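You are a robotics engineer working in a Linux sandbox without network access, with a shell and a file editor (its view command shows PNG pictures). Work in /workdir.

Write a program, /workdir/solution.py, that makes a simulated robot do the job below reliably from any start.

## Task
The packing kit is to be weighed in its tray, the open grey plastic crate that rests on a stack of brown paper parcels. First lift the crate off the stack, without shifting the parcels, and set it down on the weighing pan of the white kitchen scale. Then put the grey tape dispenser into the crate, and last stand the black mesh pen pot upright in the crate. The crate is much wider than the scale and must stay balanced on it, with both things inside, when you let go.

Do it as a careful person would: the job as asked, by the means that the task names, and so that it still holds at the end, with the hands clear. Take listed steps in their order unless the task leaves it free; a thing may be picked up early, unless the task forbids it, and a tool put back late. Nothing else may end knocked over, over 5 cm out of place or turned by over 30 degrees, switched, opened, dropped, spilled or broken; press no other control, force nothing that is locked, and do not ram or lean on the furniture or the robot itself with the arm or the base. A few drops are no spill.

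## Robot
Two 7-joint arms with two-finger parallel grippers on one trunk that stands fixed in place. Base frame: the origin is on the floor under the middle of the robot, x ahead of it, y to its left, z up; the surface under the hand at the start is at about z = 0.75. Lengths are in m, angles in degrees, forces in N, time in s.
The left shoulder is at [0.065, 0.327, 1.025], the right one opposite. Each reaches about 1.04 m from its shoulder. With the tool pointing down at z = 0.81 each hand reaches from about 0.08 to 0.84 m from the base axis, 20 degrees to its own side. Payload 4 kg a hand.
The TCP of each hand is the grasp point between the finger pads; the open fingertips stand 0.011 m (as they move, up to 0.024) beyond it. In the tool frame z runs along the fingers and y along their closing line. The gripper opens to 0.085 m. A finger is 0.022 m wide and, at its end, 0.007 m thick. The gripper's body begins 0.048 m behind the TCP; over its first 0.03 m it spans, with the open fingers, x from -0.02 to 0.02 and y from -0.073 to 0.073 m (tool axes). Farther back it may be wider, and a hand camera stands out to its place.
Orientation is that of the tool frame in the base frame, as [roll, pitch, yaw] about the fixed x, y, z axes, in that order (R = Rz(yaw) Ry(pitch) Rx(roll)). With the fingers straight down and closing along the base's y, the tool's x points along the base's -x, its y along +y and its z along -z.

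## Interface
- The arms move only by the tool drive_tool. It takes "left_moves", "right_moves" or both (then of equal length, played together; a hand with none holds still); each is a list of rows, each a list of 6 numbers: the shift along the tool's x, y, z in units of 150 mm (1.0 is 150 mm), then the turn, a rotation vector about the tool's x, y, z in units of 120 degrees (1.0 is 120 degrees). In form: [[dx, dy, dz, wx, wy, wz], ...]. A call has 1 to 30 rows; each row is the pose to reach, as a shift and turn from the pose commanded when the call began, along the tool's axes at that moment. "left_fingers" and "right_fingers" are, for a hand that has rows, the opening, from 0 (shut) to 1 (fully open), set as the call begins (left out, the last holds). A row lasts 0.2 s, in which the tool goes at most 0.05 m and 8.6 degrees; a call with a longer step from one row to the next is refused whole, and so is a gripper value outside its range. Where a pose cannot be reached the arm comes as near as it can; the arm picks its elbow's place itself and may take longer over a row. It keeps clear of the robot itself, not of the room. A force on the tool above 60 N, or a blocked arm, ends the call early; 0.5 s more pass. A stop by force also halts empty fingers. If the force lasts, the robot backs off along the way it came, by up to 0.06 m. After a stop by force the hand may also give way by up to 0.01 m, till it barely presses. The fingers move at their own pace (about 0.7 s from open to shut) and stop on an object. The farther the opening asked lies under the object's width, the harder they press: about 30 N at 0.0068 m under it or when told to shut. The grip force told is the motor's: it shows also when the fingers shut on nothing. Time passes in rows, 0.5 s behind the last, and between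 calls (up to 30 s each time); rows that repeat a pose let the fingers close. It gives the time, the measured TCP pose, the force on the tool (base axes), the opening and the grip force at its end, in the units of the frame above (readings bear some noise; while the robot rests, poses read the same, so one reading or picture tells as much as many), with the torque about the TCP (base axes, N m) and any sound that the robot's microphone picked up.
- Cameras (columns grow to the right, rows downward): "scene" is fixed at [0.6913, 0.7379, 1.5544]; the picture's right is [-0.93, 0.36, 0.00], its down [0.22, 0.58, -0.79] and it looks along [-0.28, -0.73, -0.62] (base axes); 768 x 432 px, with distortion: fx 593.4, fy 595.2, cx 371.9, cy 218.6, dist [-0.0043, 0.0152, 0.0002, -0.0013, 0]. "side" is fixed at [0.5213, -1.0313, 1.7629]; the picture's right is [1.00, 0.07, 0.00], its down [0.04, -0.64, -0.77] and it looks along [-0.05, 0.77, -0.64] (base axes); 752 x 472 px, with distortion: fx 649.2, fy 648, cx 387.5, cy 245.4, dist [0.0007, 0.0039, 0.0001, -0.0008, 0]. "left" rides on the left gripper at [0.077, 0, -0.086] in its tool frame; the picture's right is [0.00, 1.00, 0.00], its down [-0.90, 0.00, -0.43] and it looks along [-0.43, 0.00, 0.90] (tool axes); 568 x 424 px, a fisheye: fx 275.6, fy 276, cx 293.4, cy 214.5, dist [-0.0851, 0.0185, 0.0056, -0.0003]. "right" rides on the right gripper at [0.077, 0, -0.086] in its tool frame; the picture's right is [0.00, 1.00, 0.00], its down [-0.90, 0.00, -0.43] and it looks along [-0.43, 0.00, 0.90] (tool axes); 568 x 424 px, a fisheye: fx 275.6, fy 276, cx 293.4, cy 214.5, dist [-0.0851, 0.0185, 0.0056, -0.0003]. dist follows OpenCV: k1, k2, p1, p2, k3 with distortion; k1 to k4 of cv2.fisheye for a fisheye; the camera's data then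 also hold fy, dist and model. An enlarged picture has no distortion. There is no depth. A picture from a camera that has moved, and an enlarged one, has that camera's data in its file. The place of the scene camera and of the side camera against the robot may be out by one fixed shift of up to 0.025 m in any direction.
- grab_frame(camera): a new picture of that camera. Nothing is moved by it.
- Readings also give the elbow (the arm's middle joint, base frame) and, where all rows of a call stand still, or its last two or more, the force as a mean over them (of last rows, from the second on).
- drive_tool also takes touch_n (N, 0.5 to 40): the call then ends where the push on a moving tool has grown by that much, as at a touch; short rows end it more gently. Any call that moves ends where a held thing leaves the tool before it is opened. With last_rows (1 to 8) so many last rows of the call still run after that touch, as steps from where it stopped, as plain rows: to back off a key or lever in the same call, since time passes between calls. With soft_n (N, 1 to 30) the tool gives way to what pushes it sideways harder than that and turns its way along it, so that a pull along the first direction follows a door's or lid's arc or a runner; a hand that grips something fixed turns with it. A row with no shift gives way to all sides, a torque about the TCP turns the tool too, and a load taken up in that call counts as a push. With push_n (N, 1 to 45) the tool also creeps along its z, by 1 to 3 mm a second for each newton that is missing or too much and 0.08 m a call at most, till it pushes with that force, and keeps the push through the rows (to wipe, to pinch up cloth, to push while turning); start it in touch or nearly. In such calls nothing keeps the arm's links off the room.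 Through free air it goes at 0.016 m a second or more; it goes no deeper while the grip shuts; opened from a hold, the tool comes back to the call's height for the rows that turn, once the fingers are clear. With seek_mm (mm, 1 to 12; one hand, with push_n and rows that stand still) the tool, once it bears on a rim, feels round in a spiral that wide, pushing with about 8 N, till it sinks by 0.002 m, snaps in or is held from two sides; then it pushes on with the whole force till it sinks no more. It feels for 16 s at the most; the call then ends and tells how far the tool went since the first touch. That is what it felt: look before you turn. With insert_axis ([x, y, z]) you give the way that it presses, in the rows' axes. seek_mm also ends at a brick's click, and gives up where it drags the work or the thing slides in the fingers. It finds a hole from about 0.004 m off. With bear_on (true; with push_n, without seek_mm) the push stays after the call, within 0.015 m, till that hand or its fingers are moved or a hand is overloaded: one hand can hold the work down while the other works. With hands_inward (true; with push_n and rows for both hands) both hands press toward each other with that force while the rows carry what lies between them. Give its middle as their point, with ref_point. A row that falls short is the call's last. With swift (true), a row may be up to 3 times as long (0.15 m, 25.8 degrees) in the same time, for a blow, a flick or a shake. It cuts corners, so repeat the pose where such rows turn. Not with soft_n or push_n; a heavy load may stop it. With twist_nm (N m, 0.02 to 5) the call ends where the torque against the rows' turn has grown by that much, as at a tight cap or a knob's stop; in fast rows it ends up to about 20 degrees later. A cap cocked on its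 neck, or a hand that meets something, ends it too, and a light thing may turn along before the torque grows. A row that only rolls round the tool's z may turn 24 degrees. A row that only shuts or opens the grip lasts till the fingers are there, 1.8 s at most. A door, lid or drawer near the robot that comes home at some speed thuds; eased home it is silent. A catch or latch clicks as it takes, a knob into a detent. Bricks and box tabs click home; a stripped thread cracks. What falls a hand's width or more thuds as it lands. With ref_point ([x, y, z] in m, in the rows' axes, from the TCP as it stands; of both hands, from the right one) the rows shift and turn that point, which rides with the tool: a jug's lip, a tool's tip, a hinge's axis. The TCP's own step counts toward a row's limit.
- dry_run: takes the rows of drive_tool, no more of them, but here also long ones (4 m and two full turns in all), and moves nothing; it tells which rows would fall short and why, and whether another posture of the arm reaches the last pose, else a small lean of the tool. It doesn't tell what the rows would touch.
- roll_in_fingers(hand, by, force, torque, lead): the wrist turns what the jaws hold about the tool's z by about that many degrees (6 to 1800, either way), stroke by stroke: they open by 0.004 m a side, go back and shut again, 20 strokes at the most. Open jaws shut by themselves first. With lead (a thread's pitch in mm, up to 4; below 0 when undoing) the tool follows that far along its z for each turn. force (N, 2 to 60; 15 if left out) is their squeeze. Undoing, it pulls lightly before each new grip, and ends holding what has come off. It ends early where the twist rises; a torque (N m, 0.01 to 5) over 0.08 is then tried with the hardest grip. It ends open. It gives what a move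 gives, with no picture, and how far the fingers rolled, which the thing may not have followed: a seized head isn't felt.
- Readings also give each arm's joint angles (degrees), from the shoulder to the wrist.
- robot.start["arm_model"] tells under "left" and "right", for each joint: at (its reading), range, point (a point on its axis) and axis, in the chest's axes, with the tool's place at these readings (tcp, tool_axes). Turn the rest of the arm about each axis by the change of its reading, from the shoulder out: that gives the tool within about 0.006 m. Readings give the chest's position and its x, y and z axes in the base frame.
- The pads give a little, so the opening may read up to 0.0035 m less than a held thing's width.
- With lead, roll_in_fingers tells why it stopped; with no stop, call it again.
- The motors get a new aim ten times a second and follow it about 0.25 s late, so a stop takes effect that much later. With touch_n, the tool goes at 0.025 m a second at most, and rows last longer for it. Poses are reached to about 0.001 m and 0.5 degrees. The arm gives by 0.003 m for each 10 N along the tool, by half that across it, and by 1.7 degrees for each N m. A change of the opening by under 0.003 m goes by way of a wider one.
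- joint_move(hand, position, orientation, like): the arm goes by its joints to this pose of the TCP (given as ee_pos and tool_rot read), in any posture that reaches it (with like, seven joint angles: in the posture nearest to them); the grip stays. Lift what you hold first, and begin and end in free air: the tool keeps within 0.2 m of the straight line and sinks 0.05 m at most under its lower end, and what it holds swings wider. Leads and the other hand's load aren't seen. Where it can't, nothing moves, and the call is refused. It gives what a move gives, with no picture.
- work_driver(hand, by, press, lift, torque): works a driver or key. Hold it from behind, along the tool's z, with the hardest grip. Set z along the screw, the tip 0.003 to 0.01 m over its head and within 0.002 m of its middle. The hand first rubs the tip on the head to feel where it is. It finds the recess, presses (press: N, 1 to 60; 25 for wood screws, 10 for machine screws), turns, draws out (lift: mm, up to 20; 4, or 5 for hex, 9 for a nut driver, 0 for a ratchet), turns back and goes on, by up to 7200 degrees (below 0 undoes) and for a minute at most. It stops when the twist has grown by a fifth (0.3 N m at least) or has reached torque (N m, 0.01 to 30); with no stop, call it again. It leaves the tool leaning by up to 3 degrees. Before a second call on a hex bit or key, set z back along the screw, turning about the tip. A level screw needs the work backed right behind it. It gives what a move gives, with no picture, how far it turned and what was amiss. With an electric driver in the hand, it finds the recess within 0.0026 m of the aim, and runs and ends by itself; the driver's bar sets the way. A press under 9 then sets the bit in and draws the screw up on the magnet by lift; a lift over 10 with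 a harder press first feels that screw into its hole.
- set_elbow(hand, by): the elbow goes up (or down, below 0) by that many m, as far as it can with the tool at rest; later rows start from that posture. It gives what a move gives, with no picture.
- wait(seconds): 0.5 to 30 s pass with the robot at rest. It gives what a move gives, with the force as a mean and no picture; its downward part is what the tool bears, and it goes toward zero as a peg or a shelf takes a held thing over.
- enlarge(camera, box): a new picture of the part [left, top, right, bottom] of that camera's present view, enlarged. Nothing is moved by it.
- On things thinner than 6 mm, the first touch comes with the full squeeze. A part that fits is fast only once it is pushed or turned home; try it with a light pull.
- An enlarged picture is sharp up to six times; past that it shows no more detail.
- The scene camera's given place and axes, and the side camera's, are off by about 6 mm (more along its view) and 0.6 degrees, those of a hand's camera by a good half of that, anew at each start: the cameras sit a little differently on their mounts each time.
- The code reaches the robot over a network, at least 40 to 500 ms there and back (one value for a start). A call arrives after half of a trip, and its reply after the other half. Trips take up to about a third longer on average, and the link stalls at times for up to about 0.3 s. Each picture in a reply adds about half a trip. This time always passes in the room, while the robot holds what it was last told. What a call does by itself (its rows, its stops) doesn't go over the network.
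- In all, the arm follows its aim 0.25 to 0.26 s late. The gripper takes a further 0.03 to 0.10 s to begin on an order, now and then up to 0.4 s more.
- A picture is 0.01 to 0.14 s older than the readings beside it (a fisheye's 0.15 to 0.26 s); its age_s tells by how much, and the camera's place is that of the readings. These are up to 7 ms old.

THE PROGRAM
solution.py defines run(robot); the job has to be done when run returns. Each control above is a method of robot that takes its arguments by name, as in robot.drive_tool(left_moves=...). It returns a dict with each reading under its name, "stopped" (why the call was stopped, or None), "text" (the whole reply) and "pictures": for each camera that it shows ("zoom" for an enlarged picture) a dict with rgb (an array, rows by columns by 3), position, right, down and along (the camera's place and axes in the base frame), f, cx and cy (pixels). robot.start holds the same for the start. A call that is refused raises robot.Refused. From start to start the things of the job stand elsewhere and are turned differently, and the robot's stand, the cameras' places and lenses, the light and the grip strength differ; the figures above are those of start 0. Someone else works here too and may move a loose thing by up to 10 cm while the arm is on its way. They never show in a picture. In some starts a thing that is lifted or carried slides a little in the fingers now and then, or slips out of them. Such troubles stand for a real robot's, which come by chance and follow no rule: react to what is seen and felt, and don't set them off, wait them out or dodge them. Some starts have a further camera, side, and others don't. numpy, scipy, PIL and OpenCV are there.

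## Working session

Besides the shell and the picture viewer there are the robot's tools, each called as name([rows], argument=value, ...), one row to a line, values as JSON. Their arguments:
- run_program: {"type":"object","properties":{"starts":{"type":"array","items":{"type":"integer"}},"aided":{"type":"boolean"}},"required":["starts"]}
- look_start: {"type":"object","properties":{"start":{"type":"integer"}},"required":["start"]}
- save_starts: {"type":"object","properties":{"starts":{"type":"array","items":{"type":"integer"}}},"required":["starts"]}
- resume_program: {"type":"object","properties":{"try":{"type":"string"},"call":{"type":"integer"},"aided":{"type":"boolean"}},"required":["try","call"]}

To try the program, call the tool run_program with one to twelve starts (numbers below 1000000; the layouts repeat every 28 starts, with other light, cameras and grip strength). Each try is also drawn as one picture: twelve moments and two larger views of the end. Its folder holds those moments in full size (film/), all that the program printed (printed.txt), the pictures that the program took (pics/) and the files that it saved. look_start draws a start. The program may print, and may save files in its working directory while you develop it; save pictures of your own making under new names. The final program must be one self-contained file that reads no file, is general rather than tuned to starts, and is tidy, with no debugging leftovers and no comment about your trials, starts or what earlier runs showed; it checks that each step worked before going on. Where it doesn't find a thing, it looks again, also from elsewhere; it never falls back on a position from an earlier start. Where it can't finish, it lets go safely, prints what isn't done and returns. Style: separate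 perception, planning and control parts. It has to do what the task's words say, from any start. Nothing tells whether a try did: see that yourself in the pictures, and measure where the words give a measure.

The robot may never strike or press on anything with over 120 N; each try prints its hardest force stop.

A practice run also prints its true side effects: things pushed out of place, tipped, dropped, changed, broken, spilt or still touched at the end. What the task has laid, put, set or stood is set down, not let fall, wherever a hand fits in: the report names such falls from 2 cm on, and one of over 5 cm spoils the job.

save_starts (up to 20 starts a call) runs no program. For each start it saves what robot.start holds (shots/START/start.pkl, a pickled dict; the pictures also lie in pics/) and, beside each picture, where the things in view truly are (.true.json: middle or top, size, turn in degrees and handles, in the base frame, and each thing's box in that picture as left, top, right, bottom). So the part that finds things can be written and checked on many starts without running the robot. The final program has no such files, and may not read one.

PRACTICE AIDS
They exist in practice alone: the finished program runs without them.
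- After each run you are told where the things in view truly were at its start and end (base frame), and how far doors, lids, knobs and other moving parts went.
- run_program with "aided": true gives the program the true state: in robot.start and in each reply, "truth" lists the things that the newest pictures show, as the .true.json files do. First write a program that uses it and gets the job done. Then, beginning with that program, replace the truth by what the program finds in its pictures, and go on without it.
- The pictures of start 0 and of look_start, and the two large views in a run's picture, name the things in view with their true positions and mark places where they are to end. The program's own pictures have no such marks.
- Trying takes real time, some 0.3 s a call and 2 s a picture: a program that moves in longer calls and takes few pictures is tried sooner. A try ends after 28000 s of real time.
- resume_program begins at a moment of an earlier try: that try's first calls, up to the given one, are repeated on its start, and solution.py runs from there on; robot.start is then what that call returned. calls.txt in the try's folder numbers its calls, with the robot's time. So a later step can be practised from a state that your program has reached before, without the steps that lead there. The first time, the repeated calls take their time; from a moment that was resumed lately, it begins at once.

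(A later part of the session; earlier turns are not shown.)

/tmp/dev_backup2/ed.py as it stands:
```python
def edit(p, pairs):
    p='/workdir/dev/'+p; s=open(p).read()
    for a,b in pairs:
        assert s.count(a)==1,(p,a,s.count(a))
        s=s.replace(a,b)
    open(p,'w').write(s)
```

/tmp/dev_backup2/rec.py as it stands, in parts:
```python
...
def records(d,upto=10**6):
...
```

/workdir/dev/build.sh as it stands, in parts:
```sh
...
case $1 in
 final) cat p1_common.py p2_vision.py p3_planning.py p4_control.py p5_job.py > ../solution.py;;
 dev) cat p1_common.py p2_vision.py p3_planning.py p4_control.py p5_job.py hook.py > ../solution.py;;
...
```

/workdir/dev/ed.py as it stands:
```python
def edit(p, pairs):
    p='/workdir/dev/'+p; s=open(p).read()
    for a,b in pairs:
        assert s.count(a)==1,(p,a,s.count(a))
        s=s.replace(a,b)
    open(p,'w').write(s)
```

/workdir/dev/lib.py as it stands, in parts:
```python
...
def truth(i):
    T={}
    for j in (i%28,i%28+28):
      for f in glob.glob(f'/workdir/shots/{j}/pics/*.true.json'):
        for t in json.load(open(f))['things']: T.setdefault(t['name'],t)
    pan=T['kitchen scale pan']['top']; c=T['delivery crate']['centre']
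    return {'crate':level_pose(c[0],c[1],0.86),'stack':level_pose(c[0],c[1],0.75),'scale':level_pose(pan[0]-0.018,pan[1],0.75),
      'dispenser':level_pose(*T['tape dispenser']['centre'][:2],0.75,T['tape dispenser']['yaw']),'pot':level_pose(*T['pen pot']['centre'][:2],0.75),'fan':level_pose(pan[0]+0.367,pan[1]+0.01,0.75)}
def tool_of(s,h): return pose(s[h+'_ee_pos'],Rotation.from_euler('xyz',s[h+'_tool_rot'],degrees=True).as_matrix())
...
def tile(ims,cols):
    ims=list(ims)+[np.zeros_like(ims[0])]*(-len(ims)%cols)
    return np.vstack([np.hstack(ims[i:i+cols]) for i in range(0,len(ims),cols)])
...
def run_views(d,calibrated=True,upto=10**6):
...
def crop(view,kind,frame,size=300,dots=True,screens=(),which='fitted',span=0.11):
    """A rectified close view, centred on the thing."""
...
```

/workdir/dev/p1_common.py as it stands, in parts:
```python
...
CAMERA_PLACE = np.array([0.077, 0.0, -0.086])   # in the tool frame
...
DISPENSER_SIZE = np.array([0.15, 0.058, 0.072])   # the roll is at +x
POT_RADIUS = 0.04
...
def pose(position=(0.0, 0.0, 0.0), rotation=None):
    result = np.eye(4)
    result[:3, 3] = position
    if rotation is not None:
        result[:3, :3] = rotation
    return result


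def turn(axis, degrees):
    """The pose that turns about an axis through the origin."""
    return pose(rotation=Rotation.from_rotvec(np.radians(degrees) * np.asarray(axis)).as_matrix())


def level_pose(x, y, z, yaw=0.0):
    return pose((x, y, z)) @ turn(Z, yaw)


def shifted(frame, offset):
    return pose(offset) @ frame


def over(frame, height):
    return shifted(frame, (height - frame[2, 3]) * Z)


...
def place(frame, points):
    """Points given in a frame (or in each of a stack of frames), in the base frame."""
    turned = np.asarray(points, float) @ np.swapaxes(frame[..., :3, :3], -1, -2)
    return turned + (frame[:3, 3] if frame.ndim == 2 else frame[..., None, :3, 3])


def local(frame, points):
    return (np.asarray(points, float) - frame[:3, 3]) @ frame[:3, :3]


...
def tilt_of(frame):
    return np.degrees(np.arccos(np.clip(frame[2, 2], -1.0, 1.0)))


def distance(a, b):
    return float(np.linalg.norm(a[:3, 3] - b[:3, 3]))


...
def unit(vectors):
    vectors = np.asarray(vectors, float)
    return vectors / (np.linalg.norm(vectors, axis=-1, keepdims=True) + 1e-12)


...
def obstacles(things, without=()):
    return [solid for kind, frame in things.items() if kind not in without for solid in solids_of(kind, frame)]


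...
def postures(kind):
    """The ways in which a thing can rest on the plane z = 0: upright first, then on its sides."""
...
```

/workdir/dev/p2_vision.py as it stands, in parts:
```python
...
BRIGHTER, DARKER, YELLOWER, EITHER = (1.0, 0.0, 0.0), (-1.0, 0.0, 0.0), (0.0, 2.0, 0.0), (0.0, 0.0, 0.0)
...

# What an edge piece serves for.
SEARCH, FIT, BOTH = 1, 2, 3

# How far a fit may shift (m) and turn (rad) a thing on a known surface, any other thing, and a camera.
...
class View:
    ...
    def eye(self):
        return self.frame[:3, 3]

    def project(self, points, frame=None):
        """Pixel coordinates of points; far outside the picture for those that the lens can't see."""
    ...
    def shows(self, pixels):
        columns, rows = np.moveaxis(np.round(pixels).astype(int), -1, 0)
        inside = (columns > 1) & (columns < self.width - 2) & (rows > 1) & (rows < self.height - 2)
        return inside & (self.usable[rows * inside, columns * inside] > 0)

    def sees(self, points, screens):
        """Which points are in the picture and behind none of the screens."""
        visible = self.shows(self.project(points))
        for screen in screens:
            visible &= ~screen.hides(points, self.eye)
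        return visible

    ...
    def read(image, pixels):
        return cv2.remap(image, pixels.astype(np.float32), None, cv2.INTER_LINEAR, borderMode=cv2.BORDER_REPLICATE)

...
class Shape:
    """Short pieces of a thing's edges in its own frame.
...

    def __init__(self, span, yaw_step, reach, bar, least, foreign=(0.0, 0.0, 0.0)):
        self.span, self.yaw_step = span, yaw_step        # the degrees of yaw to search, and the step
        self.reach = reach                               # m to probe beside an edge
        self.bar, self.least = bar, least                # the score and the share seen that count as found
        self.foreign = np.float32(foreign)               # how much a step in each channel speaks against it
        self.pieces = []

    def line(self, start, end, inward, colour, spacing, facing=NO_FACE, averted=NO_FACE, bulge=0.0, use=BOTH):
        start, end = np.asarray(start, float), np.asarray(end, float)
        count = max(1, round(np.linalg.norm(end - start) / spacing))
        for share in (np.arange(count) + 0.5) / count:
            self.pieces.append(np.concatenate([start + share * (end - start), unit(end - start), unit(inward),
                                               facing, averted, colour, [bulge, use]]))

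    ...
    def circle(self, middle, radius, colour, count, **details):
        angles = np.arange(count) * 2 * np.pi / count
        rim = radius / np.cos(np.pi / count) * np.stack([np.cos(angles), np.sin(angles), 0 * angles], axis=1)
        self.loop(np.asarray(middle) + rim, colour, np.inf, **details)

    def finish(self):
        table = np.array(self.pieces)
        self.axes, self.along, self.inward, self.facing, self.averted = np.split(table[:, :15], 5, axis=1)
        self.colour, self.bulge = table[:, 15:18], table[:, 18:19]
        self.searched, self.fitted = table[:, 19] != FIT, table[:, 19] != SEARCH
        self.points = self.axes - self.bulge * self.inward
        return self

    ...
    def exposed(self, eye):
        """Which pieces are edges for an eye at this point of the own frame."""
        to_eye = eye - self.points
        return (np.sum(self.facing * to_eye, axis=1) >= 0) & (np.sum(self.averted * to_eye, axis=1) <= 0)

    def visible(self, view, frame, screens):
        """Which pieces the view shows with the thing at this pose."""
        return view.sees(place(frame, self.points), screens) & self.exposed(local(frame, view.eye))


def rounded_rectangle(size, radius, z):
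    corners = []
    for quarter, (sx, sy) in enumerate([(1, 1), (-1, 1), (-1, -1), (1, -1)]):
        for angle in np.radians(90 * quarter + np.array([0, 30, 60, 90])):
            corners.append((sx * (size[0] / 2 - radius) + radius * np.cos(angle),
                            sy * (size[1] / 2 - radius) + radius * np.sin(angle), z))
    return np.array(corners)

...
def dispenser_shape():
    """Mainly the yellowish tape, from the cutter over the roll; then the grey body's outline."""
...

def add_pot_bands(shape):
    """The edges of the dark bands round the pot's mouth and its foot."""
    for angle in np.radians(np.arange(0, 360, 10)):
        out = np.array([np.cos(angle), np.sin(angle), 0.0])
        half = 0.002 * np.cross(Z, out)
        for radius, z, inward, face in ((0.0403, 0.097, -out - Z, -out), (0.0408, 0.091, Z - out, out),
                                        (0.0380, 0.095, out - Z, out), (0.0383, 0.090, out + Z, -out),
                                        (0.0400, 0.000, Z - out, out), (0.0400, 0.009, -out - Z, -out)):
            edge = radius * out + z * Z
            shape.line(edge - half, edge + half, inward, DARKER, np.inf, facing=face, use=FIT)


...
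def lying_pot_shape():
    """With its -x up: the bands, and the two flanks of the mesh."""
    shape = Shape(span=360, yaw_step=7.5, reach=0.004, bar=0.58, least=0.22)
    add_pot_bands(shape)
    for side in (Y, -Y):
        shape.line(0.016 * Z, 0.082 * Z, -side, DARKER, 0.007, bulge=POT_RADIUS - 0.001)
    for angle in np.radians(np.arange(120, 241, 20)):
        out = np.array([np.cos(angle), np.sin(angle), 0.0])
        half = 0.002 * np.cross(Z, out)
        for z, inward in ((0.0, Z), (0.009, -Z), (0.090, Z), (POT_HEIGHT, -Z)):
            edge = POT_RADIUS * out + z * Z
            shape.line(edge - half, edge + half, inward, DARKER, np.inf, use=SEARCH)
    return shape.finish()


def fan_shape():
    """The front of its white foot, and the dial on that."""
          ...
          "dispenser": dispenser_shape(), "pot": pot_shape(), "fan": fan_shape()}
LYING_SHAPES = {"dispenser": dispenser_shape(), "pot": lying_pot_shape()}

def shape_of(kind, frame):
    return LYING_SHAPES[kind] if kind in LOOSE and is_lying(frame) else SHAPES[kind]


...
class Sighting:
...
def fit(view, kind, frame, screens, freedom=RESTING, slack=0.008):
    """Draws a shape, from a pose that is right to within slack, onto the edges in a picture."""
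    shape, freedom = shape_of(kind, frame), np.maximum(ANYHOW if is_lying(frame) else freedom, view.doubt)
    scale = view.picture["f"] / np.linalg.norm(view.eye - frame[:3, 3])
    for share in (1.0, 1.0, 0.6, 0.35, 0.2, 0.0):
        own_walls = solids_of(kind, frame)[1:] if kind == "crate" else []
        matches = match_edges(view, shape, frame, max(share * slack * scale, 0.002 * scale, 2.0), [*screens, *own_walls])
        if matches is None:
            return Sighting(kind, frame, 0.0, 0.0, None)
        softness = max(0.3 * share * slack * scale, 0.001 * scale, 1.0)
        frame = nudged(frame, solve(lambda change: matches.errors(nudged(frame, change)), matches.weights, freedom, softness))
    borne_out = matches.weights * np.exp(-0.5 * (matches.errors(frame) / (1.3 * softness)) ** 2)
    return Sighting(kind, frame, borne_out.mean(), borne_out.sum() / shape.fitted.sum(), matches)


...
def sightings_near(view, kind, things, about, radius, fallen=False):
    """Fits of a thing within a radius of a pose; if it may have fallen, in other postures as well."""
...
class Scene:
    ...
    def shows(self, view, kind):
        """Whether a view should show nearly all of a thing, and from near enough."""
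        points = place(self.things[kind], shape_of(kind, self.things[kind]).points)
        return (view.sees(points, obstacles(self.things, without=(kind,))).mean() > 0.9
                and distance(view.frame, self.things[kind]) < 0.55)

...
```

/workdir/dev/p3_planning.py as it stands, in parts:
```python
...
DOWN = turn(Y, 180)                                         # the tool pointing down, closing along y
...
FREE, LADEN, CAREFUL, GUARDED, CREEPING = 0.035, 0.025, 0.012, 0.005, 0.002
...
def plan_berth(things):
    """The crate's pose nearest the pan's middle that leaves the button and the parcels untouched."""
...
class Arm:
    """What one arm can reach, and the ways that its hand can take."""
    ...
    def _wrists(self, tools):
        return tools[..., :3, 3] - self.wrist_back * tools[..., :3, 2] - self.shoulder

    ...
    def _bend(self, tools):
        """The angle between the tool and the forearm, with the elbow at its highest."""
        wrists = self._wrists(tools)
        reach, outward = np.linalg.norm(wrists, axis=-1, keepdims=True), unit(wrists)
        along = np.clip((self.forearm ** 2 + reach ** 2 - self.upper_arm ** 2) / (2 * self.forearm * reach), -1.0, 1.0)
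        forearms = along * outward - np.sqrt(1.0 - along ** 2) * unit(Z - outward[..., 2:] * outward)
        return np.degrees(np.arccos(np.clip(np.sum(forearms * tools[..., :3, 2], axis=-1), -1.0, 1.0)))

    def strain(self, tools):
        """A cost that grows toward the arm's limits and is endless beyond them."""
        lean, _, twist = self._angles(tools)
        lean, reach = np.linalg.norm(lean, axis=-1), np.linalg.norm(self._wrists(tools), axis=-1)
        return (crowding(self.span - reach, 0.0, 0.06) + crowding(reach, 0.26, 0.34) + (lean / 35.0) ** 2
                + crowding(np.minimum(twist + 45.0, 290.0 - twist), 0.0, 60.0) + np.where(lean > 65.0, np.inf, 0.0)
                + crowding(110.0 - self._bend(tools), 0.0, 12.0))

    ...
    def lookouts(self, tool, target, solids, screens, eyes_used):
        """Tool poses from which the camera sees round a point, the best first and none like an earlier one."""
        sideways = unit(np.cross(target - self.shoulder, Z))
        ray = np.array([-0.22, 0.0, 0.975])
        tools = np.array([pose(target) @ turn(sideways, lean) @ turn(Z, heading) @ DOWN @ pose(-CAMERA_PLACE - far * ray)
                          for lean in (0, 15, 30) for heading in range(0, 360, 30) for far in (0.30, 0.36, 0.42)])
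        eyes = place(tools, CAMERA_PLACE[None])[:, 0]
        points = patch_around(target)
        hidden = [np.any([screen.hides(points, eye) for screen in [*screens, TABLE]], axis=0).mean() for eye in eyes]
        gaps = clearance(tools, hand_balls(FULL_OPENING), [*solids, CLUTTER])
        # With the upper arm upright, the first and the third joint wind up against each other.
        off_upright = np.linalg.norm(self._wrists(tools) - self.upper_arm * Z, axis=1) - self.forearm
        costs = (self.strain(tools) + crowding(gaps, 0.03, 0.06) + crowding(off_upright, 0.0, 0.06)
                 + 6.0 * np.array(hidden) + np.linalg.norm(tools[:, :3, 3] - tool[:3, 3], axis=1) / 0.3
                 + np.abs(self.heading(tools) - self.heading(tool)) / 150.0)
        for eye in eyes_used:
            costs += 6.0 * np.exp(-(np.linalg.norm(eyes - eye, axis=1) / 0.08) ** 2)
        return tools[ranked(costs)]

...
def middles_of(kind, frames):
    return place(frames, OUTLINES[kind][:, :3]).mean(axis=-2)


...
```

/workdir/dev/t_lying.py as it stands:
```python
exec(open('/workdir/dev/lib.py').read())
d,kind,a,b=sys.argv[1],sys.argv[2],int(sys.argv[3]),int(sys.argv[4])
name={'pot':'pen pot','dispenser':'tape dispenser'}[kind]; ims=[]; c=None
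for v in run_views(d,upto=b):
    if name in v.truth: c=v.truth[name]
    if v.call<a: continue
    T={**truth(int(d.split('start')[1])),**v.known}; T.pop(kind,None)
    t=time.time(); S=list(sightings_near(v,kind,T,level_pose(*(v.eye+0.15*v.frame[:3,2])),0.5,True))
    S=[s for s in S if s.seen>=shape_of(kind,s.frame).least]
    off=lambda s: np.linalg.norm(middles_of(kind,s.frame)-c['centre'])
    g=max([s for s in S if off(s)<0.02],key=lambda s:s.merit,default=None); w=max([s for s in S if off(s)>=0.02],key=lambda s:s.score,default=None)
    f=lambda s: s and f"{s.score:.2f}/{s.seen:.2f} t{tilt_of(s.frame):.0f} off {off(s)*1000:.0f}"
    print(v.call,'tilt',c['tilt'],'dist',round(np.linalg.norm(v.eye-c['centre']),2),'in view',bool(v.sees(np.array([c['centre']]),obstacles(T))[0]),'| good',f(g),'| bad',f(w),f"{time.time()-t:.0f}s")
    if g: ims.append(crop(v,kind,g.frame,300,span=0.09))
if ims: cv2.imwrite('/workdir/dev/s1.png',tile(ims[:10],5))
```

View /workdir/dev/s1.png

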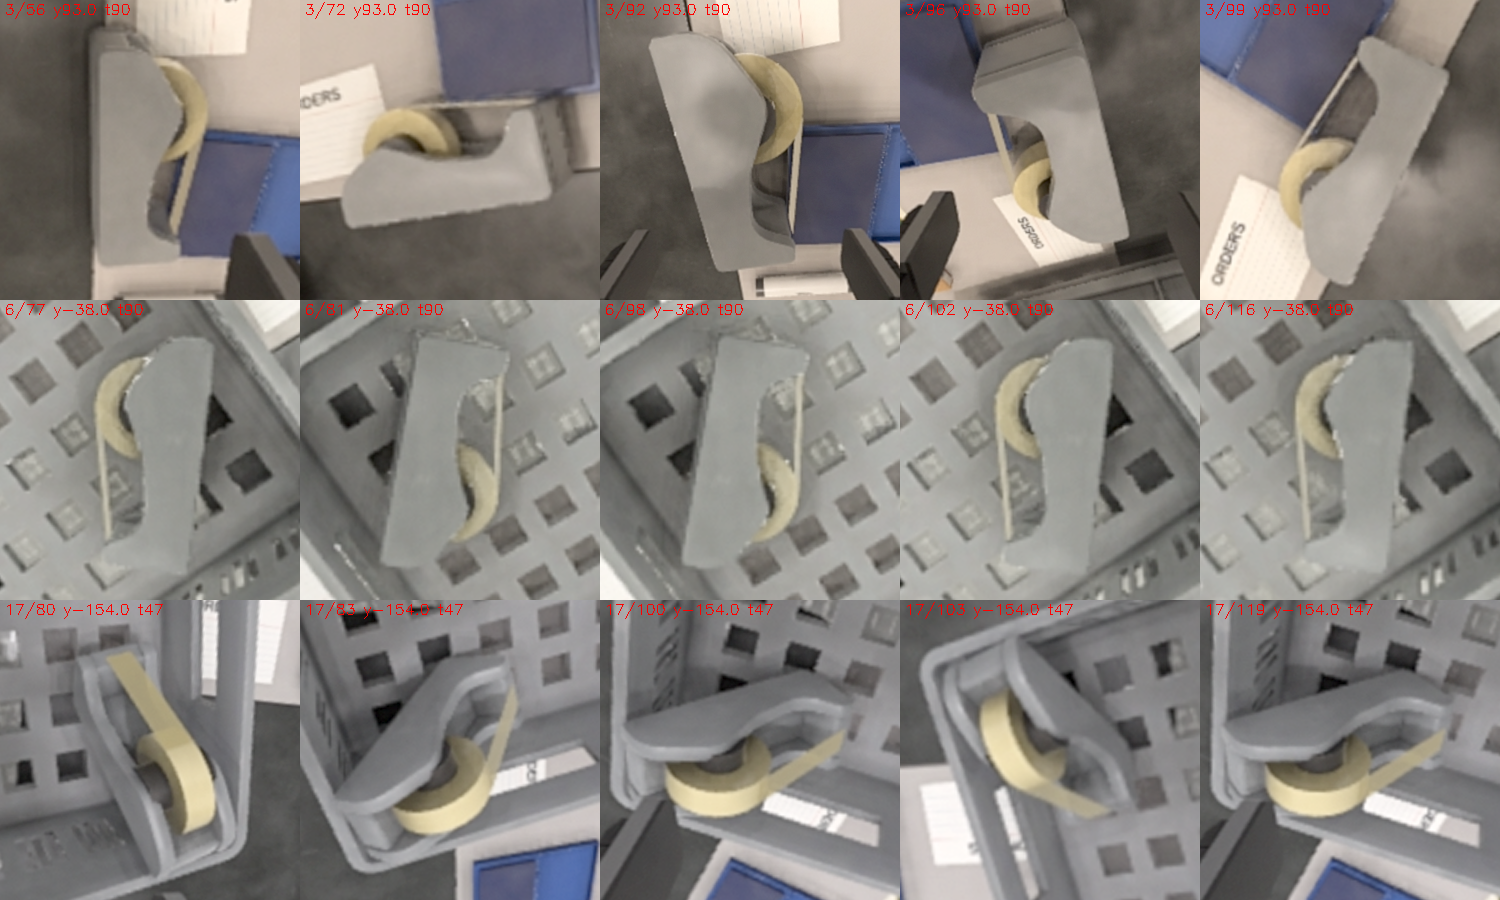

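```bash
cd /workdir; python3 - <<'E'
exec(open('/workdir/dev/lib.py').read())
ims=[]
for d,calls in (('014_start3',(92,99)),('014_start6',(102,))):
    for v in run_views(d):
        if v.call not in calls: continue
        t=v.truth['tape dispenser']; c=t['centre']
        for roll in (90,-90):
            f=level_pose(*c,t['yaw'])@turn(X,roll)@pose(-DISPENSER_SIZE*Z/2); up=np.sign(f[2,1])
            hub=v.read(v.soft,v.project(place(f,[[(0.023,0.01*up,0.070)]])))[0,0,1]
            if hub<0.15: continue
            for y in (0.028,0.010):
                xs=np.linspace(-0.09,0.09,720); zs=np.linspace(0.09,-0.01,400)
                P=place(f,np.dstack(np.broadcast_arrays(xs[None,:],y*up,zs[:,None])))
                im=cv2.remap(v.picture['rgb'][...,::-1].copy(),v.project(P).astype(np.float32),None,cv2.INTER_CUBIC)
                for x in range(-80,81,10):
                    for z in range(0,81,10): cv2.circle(im,(int((x+90)*4),int((90-z)*4)),2 if x%50==0 or z==0 else 1,(0,0,255),-1)
                ims.append(im)
            print(d,v.call,roll,np.round(local(f,v.eye),3))
cv2.imwrite('/workdir/dev/s1.png',tile(ims,2))
R=records('/workdir/runs/014_start10'); r=R[57][2]; A=Arm('right',R[0][2]); T=truth(10); T['crate']=plan_berth(T); T.pop('dispenser')
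tool=tool_of(r,'right'); L=A.lookouts(tool,np.array([0.33,-0.363,0.8]),obstacles(T),obstacles(T),[])
print(len(L),[(np.round(l[:3,3],2).tolist(),round(float(A._bend(l))),round(float(A.strain(l)),1)) for l in L[:4]], 'now',A.strain(tool),A._bend(tool),np.linalg.norm(A._wrists(tool)))
for l in L[:3]:
    a=A.line(over(tool,l[2,3]),l,FREE); print(np.round(A._bend(a)),np.round(np.linalg.norm(A._wrists(a),axis=1),2))
print([x[0] for x in R[56:]])
E
```

```text
014_start3 92 90 [0.062 0.155 0.047]
014_start3 99 90 [-0.063  0.313  0.018]
014_start6 102 -90 [ 0.07  -0.377  0.004]
0 [] now 8.16326529680061e-06 52.19002608572578 0.3521572438138512
['drive_tool', 'drive_tool', 'dry_run', 'drive_tool']
```

View /workdir/dev/s1.png

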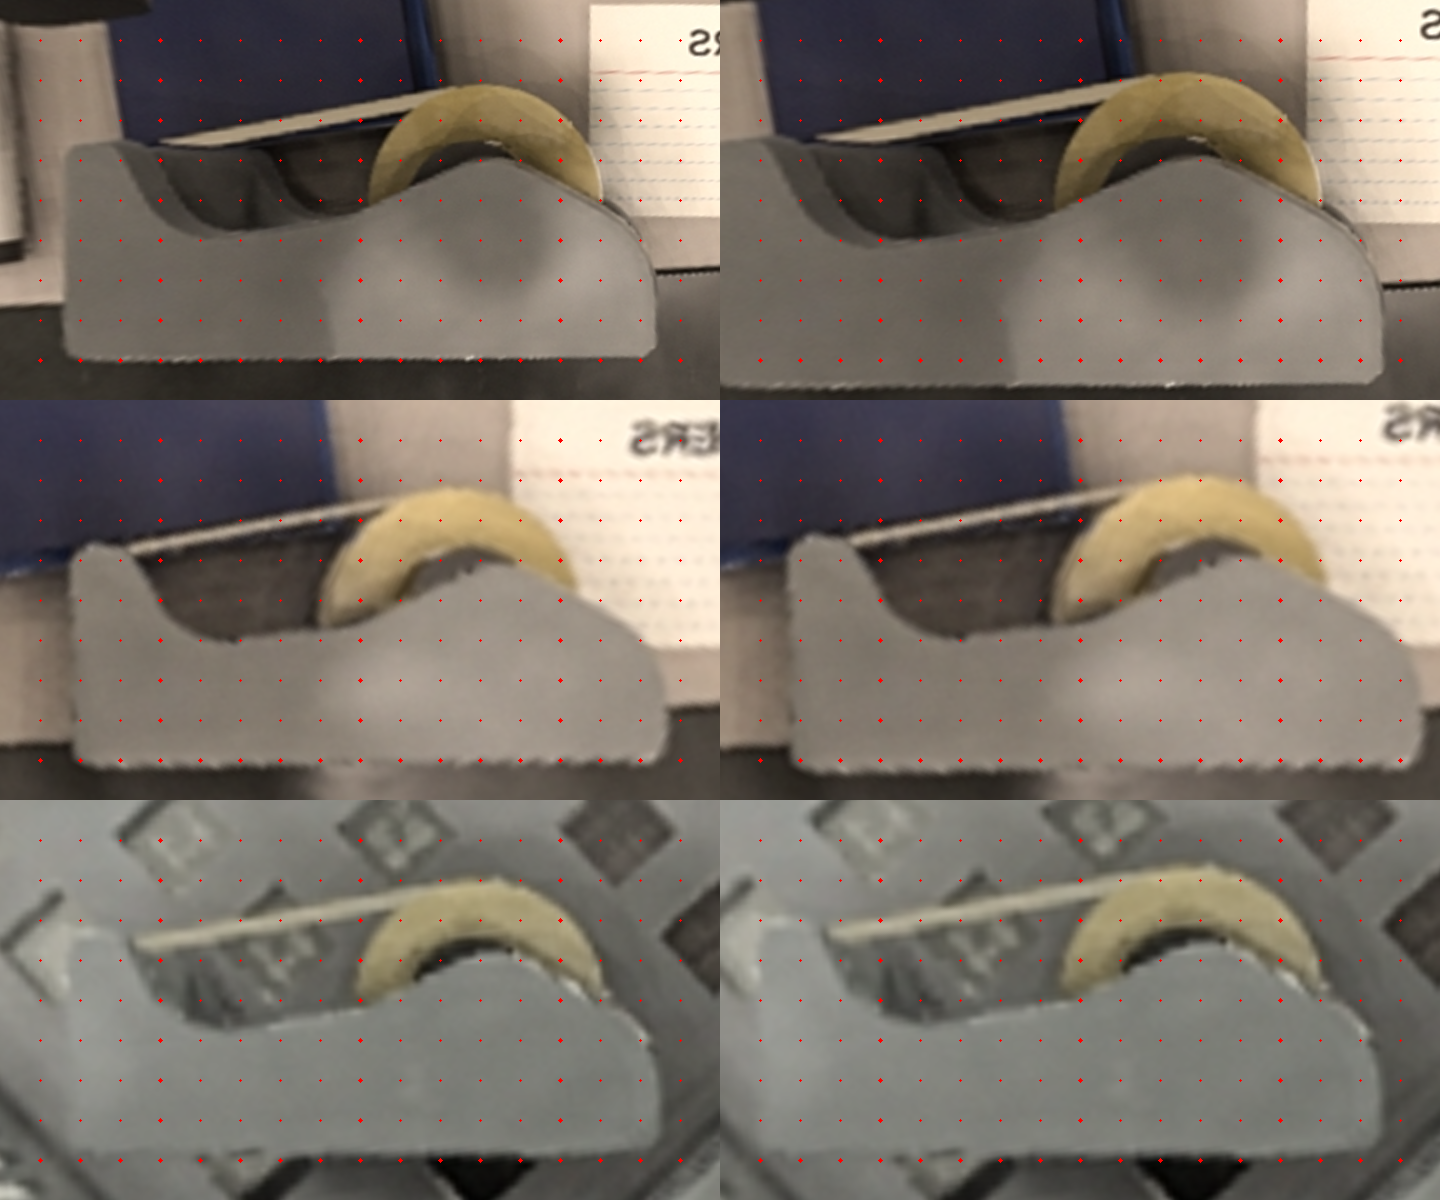

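```bash
cd /workdir; python3 - <<'E'
exec(open('/workdir/dev/ed.py').read())
edit('p2_vision.py',[
('''def add_pot_bands(shape):''','''def lying_dispenser_shape():
    """On either side: the roll where it stands out, the tape, and the outline of the upper cheek."""
    shape = Shape(span=360, yaw_step=8, reach=0.004, bar=0.6, least=0.15, foreign=(0.0, 0.0, 1.0))
    hub = np.array([0.0275, 0.0, 0.0375])
    cheek = np.array([(-73, 0, 0), (-73, 0, 53), (-59, 0, 54), (-50, 0, 39), (-38, 0, 31), (-5, 0, 35), (28, 0, 50),
                      (40, 0, 49), (70, 0, 31), (74, 0, 18), (74, 0, 0), (-73, 0, 0)]) / 1000.0
    for side in (Y, -Y):
        shape.line((-0.050, 0.010 * side[1], 0.058), (0.0, 0.010 * side[1], 0.068), -side, YELLOWER, 0.008, use=FIT)
        for start, end in zip(cheek, cheek[1:]):
            shape.line(start + 0.028 * side, end + 0.028 * side, np.cross(Y, end - start), EITHER, 0.015, facing=side)
        for angle in np.radians(np.arange(25, 166, 7)):
            out = np.array([np.cos(angle), 0.0, np.sin(angle)])
            half, rim, core = 0.002 * np.cross(Y, out), hub + 0.034 * out, hub + 0.019 * out + 0.010 * side
            for edge, faces in ((rim + 0.010 * side, {"facing": side, "averted": out - 0.01 * side}),
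                                (rim - 0.010 * side, {"facing": out - 0.01 * side, "averted": -side})):
                shape.line(edge - half, edge + half, -out, YELLOWER, np.inf, **faces)
            if 90 < np.degrees(angle) < 140:
                shape.line(core - half, core + half, out, YELLOWER, np.inf, facing=side + 2.0 * Z)
    return shape.finish()


def add_pot_bands(shape):'''),
('{"dispenser": dispenser_shape(), "pot": lying_pot_shape()}','{"dispenser": lying_dispenser_shape(), "pot": lying_pot_shape()}')])
edit('p3_planning.py',[
('''        ray = np.array([-0.22, 0.0, 0.975])
        tools = np.array([pose(target) @ turn(sideways, lean) @ turn(Z, heading) @ DOWN @ pose(-CAMERA_PLACE - far * ray)
                          for lean in (0, 15, 30) for heading in range(0, 360, 30) for far in (0.30, 0.36, 0.42)])
        eyes''','''        sights = [far * unit((aside, 0.0, 1.0)) for far in (0.30, 0.36, 0.42) for aside in (-0.22, -0.7)]
        tools = np.array([pose(target) @ turn(sideways, lean) @ turn(Z, heading) @ DOWN @ pose(-CAMERA_PLACE - sight)
                          for lean, heading, sight in product((0, 15, 30), range(0, 360, 30), sights)])
        tools = tools[np.isfinite(self.strain(tools))]
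        eyes'''),
('''+ np.abs(self.heading(tools) - self.heading(tool)) / 150.0)''','''+ np.abs(self.heading(tools) - self.heading(tool)) / 150.0 + 6.0 * (1.0 - unit(eyes - target)[:, 2]))'''),
])
E
sed -i 's/^if ims: cv2.imwrite.*/if ims: cv2.imwrite("\/workdir\/dev\/s1.png",tile(ims[:10],5))/' dev/t_lying.py
python3 - <<'E'
exec(open('/workdir/dev/lib.py').read())
R=records('/workdir/runs/014_start10',58); r=R[57][2]; A=Arm('right',R[0][2]); T=truth(10); T['crate']=plan_berth(T); T.pop('dispenser'); tool=tool_of(r,'right')
for x in (0.28,0.35,0.5,0.7,0.9,1.0): print(x,[len(A.lookouts(tool,np.array([x,y,0.8]),obstacles(T),obstacles(T),[])) for y in (-0.7,-0.5,-0.35,-0.2,0)])
E
python3 dev/t_lying.py 014_start6 dispenser 50 135;  python3 dev/t_lying.py 014_start3 dispenser 50 110
```

```text
0.28 [107, 20, 15, 19, 86]
0.35 [135, 69, 27, 63, 114]
0.5 [171, 137, 113, 131, 155]
0.7 [129, 144, 148, 120, 111]
0.9 [50, 61, 56, 9, 6]
1.0 [6, 14, 34, 2, 0]
54 tilt 0 dist 0.32 in view True | good 0.83/0.68 t0 off 3 | bad 0.71/0.26 t87 off 418 4s
58 tilt 0 dist 0.18 in view True | good 0.93/0.76 t0 off 3 | bad 0.47/0.39 t0 off 47 4s
61 tilt 0 dist 0.18 in view True | good 0.91/0.75 t0 off 3 | bad 0.43/0.35 t0 off 55 4s
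64 tilt 0 dist 0.12 in view True | good 0.76/0.45 t0 off 2 | bad 0.38/0.31 t0 off 40 4s
77 tilt 90 dist 0.39 in view True | good 0.76/0.31 t94 off 15 | bad 0.59/0.23 t92 off 57 8s
81 tilt 90 dist 0.39 in view True | good 0.66/0.27 t91 off 4 | bad 0.72/0.26 t91 off 465 6s
84 tilt 90 dist 0.4 in view False | good None | bad 0.66/0.24 t87 off 575 4s
90 tilt 90 dist 0.46 in view False | good None | bad 0.52/0.19 t90 off 804 5s
95 tilt 90 dist 0.56 in view True | good None | bad 0.75/0.27 t89 off 506 4s
98 tilt 90 dist 0.39 in view True | good 0.70/0.28 t90 off 4 | bad 0.73/0.26 t94 off 537 5s
102 tilt 90 dist 0.38 in view True | good 0.74/0.30 t92 off 7 | bad 0.60/0.23 t93 off 57 5s
105 tilt 90 dist 0.52 in view True | good None | bad 0.71/0.15 t85 off 58 4s
108 tilt 90 dist 0.62 in view False | good 0.55/0.20 t91 off 13 | bad 0.55/0.17 t90 off 54 3s
111 tilt 90 dist 0.45 in view False | good None | bad 0.53/0.19 t100 off 756 5s
116 tilt 90 dist 0.45 in view True | good 0.75/0.30 t91 off 9 | bad 0.55/0.22 t89 off 57 5s
119 tilt 90 dist 0.45 in view True | good 0.68/0.28 t89 off 3 | bad 0.69/0.28 t93 off 545 5s
122 tilt 90 dist 0.4 in view False | good None | bad 0.66/0.24 t88 off 565 3s
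127 tilt 90 dist 0.45 in view False | good None | bad 0.52/0.19 t91 off 807 5s
132 tilt 90 dist 0.42 in view True | good 0.48/0.16 t89 off 9 | bad 0.75/0.19 t90 off 504 5s
135 tilt 90 dist 0.45 in view False | good None | bad 0.63/0.23 t91 off 535 4s
56 tilt 90 dist 0.35 in view True | good 0.72/0.29 t87 off 13 | bad 0.65/0.21 t87 off 257 6s
59 tilt 90 dist 0.47 in view True | good 0.83/0.34 t90 off 2 | bad 0.70/0.25 t89 off 266 5s
63 tilt 90 dist 0.48 in view False | good None | bad 0.41/0.33 t0 off 574 3s
66 tilt 90 dist 0.51 in view False | good None | bad 0.49/0.17 t91 off 621 4s
69 tilt 90 dist 0.57 in view False | good None | bad 0.58/0.26 t87 off 776 3s
72 tilt 90 dist 0.42 in view True | good 0.66/0.27 t92 off 2 | bad 0.57/0.23 t94 off 523 4s
75 tilt 90 dist 0.52 in view True | good 0.81/0.33 t88 off 11 | bad 0.67/0.24 t82 off 433 6s
81 tilt 90 dist 0.77 in view False | good None | bad 0.48/0.20 t94 off 827 7s
86 tilt 90 dist 0.55 in view True | good None | bad 0.65/0.20 t100 off 759 4s
89 tilt 90 dist 0.6 in view True | good 0.74/0.27 t91 off 13 | bad 0.55/0.25 t84 off 789 4s
92 tilt 90 dist 0.17 in view True | good 0.83/0.34 t93 off 3 | bad 0.70/0.24 t90 off 325 4s
96 tilt 90 dist 0.2 in view True | good 0.78/0.32 t91 off 4 | bad 0.57/0.16 t97 off 291 4s
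99 tilt 90 dist 0.32 in view True | good 0.79/0.32 t92 off 7 | bad 0.54/0.22 t100 off 55 5s
102 tilt 90 dist 0.44 in view True | good 0.69/0.28 t93 off 8 | bad 0.63/0.20 t93 off 325 5s
105 tilt 90 dist 0.4 in view True | good 0.72/0.28 t90 off 1 | bad 0.65/0.26 t106 off 357 5s
108 tilt 90 dist 0.18 in view True | good 0.74/0.30 t91 off 5 | bad 0.54/0.19 t91 off 286 5s
```

```bash
cd /workdir; cat > dev/t_false.py <<'E'
exec(open('/workdir/dev/lib.py').read())
kind=sys.argv[1]; name={'pot':'pen pot','dispenser':'tape dispenser'}[kind]; out=[]
for spec in sys.argv[2:]:
    d,a,b,step=spec.split(':'); c=None; n=0
    for v in run_views(d,upto=int(b)):
        if name in v.truth: c=v.truth[name]
        if v.call<int(a): continue
        n+=1
        if n%int(step): continue
        T={**truth(int(d.split('start')[1])),**v.known}; T.pop(kind,None)
        S=[s for s in sightings_near(v,kind,T,level_pose(*(v.eye+0.15*v.frame[:3,2])),0.5,True) if s.seen>=shape_of(kind,s.frame).least and np.linalg.norm(middles_of(kind,s.frame)-c['centre'])>0.09]
        if S:
            s=max(S,key=lambda s:s.score); im=crop(v,kind,shifted(s.frame,0*Z),250,span=0.12); cv2.putText(im,f"{d[9:]}/{v.call} {s.score:.2f}/{s.seen:.2f} t{tilt_of(s.frame):.0f}",(4,14),0,0.5,(255,0,0),2); out.append((s.score,im))
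out.sort(key=lambda x:-x[0]); print([round(float(s),2) for s,_ in out])
cv2.imwrite(f'/workdir/dev/f_{kind}.png',tile([im for _,im in out[:6]],6))
E
(python3 dev/t_false.py dispenser 014_start6:50:135:2 014_start3:50:110:3 & python3 dev/t_false.py pot 014_start6:0:135:2 012_start25:0:70:2 012_start9:0:120:3; wait); python3 -c "
import cv2,numpy as np
cv2.imwrite('dev/s1.png',np.vstack([cv2.imread('dev/f_dispenser.png'),cv2.imread('dev/f_pot.png')]))"
```

```text
[0.73, 0.72, 0.69, 0.65, 0.65, 0.65, 0.63, 0.57, 0.57, 0.53, 0.52, 0.52, 0.41]
[0.69, 0.67, 0.66, 0.62, 0.61, 0.59, 0.59, 0.58, 0.58, 0.58, 0.56, 0.49, 0.47, 0.46, 0.46, 0.45, 0.44, 0.43, 0.42, 0.42, 0.42]
```

View /workdir/dev/s1.png

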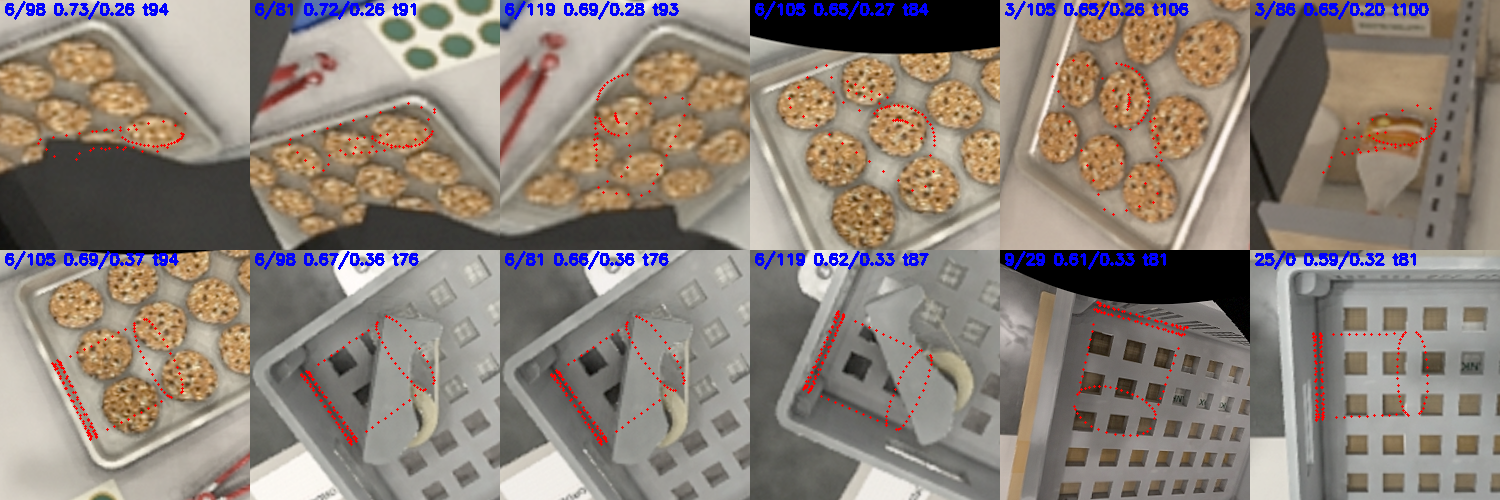

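```bash
cd /workdir; python3 - <<'E'
exec(open('/workdir/dev/lib.py').read())
def band(v,f):
    out=np.array([(np.cos(a),np.sin(a),0) for a in np.radians(np.arange(0,360,20))]); P=np.vstack([0.04*out+z*Z for z in (0.0045,0.094)]); N=np.vstack([out,out])
    ok=(np.sum(N*unit(local(f,v.eye)-P),1)>0.3)&v.shows(v.project(place(f,P)))
    if ok.sum()<4: return None
    c=v.read(v.sharp,v.project(place(f,P[ok]))[None])[0]; b=v.soft[...,0][v.usable>0]
    return np.round([np.median(c[:,0]),np.percentile(c[:,0],80),np.percentile(b,95)],2)
for d in ('012_start9','012_start15','012_start0','012_start16','013_start18','014_start3','014_start6','014_start10','010_start4','010_start21','010_start23'):
    o=[]; w=[]
    for v in run_views(d,upto=120):
        w.append(np.percentile(v.soft[...,0][v.usable>0],95))
        f=v.true.get('pot')
        if d=='012_start9' and v.call>110: f=level_pose(0.689,0.136,0.75,144)@postures('pot')[1]
        if f is None or distance(v.frame,f)>0.45: continue
        s=fit(v,'pot',f,obstacles(v.known,without=('pot',)))
        if s.score>0.6 and (b:=band(v,s.frame)) is not None: o.append(b)
    cr=[np.median(v.read(v.soft,v.project(place(v.true['crate'],[[(x,y,0.012) for x in (-0.027,0.021) for y in np.arange(-0.1,0.1,0.02)]])))[0,:,0]) for v in run_views(d,upto=70) if 'crate' in v.true and v.eye[2]>1 and np.linalg.norm((v.eye-v.true['crate'][:3,3])[:2])<0.12]
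    print(d,'band',[f"{a[0]:.1f}/{a[1]:.1f}" for a in o[-5:]],'white',np.round(np.percentile(w,[10,50,90]),2),'crate',np.round(np.percentile(cr,[0,100]),2))
E
```

```text
012_start9 band ['4.0/4.1', '4.2/4.4', '4.2/4.3'] white [5.05 5.21 5.42] crate [4.94 4.94]
012_start15 band [] white [5.03 5.19 5.39] crate [4.89 4.89]
012_start0 band ['3.9/4.0'] white [4.9  5.08 5.4 ] crate [4.7  4.76]
012_start16 band ['3.9/4.1', '3.8/3.9'] white [4.83 4.99 5.24] crate [4.7 4.7]
013_start18 band ['4.1/4.2', '4.1/4.2'] white [5.08 5.23 5.43] crate [4.72 4.96]
014_start3 band [] white [5.09 5.24 5.49] crate [4.87 5.13]
014_start6 band [] white [5.26 5.34 5.48] crate [4.83 5.15]
014_start10 band [] white [5.07 5.25 5.38] crate [4.71 5.09]
010_start4 band ['4.2/4.3'] white [5.22 5.38 5.56] crate [5.14 5.14]
010_start21 band ['4.2/4.9', '3.9/3.9', '4.2/4.6'] white [4.91 5.12 5.39] crate [4.76 4.76]
010_start23 band [] white [5.02 5.21 5.33] crate [4.85 5.07]
```

```bash
cd /workdir; python3 - <<'E'
exec(open('/workdir/dev/ed.py').read())
edit('p2_vision.py',[
('''# What an edge piece serves for.
SEARCH, FIT, BOTH = 1, 2, 3
''','''# What a piece of a shape serves for. One of its coat is no edge: it lies where the thing is plain grey or black.
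SEARCH, FIT, BOTH, COAT = 1, 2, 3, 4
'''),
('''bar, least, foreign=(0.0, 0.0, 0.0)):''','''bar, least, foreign=(0.0, 0.0, 0.0), palest=np.inf):'''),
('''        self.pieces = []
''','''        self.palest = palest                             # the log brightness that its coat stays under
        self.pieces = []
'''),
('''        self.searched, self.fitted = table[:, 19] != FIT, table[:, 19] != SEARCH
''','''        self.searched, self.fitted, self.coat = (table[:, 19].astype(int) & use > 0 for use in (SEARCH, FIT, COAT))
'''),
('''        return view.sees(place(frame, self.points), screens) & self.exposed(local(frame, view.eye))
''','''        return view.sees(place(frame, self.points), screens) & self.exposed(local(frame, view.eye))

    def coat_fits(self, view, frame, screens):
        """How well, from 0 to 1, the view shows the coat's colour with the thing at this pose."""
        points = self.points[self.coat & self.visible(view, frame, screens)]
        if not len(points):
            return float(not self.coat.any())
        colours = view.read(view.sharp, view.project(place(frame, points))[None])[0]
        return min(1.25 * np.mean((colours[:, 0] < self.palest) & (np.hypot(*colours[:, 1:].T) < 0.25)), 1.0)
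'''),
('least=0.15, foreign=(0.0, 0.0, 1.0))','least=0.15, foreign=(0.0, 0.0, 2.0))'),
('''        for angle in np.radians(np.arange(25, 166, 7)):
''','''        for z in (0.008, 0.022):
            shape.line((-0.06, 0.029 * side[1], z), (0.06, 0.029 * side[1], z), Z, EITHER, 0.012, facing=side, use=COAT)
        for angle in np.radians(np.arange(25, 166, 7)):
'''),
('reach=0.004, bar=0.58, least=0.22)','reach=0.004, bar=0.58, least=0.22, palest=4.6)'),
('''            shape.line(edge - half, edge + half, inward, DARKER, np.inf, use=SEARCH)
''','''            shape.line(edge - half, edge + half, inward, DARKER, np.inf, use=SEARCH)
        for z in (0.0045, 0.094):
            band = POT_RADIUS * out + z * Z
            shape.line(band - half, band + half, Z, EITHER, np.inf, facing=out, use=COAT)
'''),
('''    return Sighting(kind, frame, borne_out.mean(), borne_out.sum() / shape.fitted.sum(), matches)
''','''    borne_out *= shape.coat_fits(view, frame, screens)
    return Sighting(kind, frame, borne_out.mean(), borne_out.sum() / shape.fitted.sum(), matches)
'''),
])
E
(python3 dev/t_false.py pot 014_start6:0:135:2 012_start25:0:70:2 012_start9:0:120:3 & (python3 dev/t_lying.py 014_start6 dispenser 70 135;  python3 dev/t_lying.py 014_start3 dispenser 50 110;python3 dev/t_lying.py 012_start9 pot 110 120) | cut -d' ' -f1,5,8-; wait)
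```

```text
[0.58, 0.56, 0.56, 0.5, 0.47, 0.47, 0.46, 0.46, 0.45, 0.43, 0.42, 0.42, 0.42]
77 0.39 True | good 0.73/0.30 t93 off 14 | bad 0.59/0.23 t93 off 57 9s
81 0.39 True | good 0.63/0.26 t90 off 3 | bad 0.58/0.22 t94 off 54 7s
84 0.4 False | good None | bad None 5s
90 0.46 False | good None | bad None 9s
95 0.56 True | good None | bad 0.57/0.36 t0 off 764 7s
98 0.39 True | good 0.67/0.27 t90 off 4 | bad 0.57/0.22 t95 off 54 9s
102 0.38 True | good 0.73/0.30 t92 off 7 | bad 0.60/0.24 t92 off 57 10s
105 0.52 True | good None | bad 0.70/0.15 t85 off 57 7s
108 0.62 False | good 0.54/0.20 t91 off 13 | bad 0.55/0.17 t90 off 55 5s
111 0.45 False | good None | bad None 7s
116 0.45 True | good 0.72/0.30 t91 off 9 | bad 0.55/0.21 t87 off 56 9s
119 0.45 True | good 0.67/0.27 t89 off 3 | bad 0.57/0.22 t94 off 55 5s
122 0.4 False | good None | bad None 4s
127 0.45 False | good None | bad None 7s
132 0.42 True | good 0.48/0.16 t89 off 13 | bad 0.58/0.37 t0 off 654 5s
135 0.45 False | good None | bad None 3s
56 0.35 True | good 0.72/0.30 t87 off 14 | bad 0.53/0.22 t94 off 61 5s
59 0.47 True | good 0.84/0.34 t90 off 1 | bad 0.56/0.36 t0 off 468 5s
63 0.48 False | good None | bad 0.41/0.33 t0 off 574 4s
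66 0.51 False | good None | bad 0.44/0.20 t89 off 735 4s
69 0.57 False | good None | bad 0.48/0.39 t0 off 686 3s
72 0.42 True | good 0.68/0.28 t91 off 3 | bad 0.56/0.23 t101 off 64 4s
75 0.52 True | good 0.80/0.33 t88 off 8 | bad 0.55/0.22 t91 off 58 7s
81 0.77 False | good None | bad None 6s
86 0.55 True | good None | bad 0.52/0.31 t0 off 137 3s
89 0.6 True | good 0.74/0.27 t91 off 12 | bad 0.54/0.33 t0 off 25 4s
92 0.17 True | good 0.83/0.34 t93 off 3 | bad 0.58/0.21 t96 off 54 3s
96 0.2 True | good 0.77/0.31 t91 off 4 | bad 0.50/0.20 t94 off 55 3s
99 0.32 True | good 0.77/0.31 t92 off 6 | bad 0.51/0.21 t98 off 54 4s
102 0.44 True | good 0.68/0.28 t93 off 7 | bad 0.53/0.22 t94 off 56 3s
105 0.4 True | good 0.69/0.26 t90 off 1 | bad None 3s
108 0.18 True | good 0.76/0.31 t91 off 5 | bad 0.46/0.19 t96 off 57 4s
114 0.35 True | good 0.79/0.42 t91 off 5 | bad None 4s
117 0.36 True | good 0.81/0.39 t90 off 2 | bad None 4s
```

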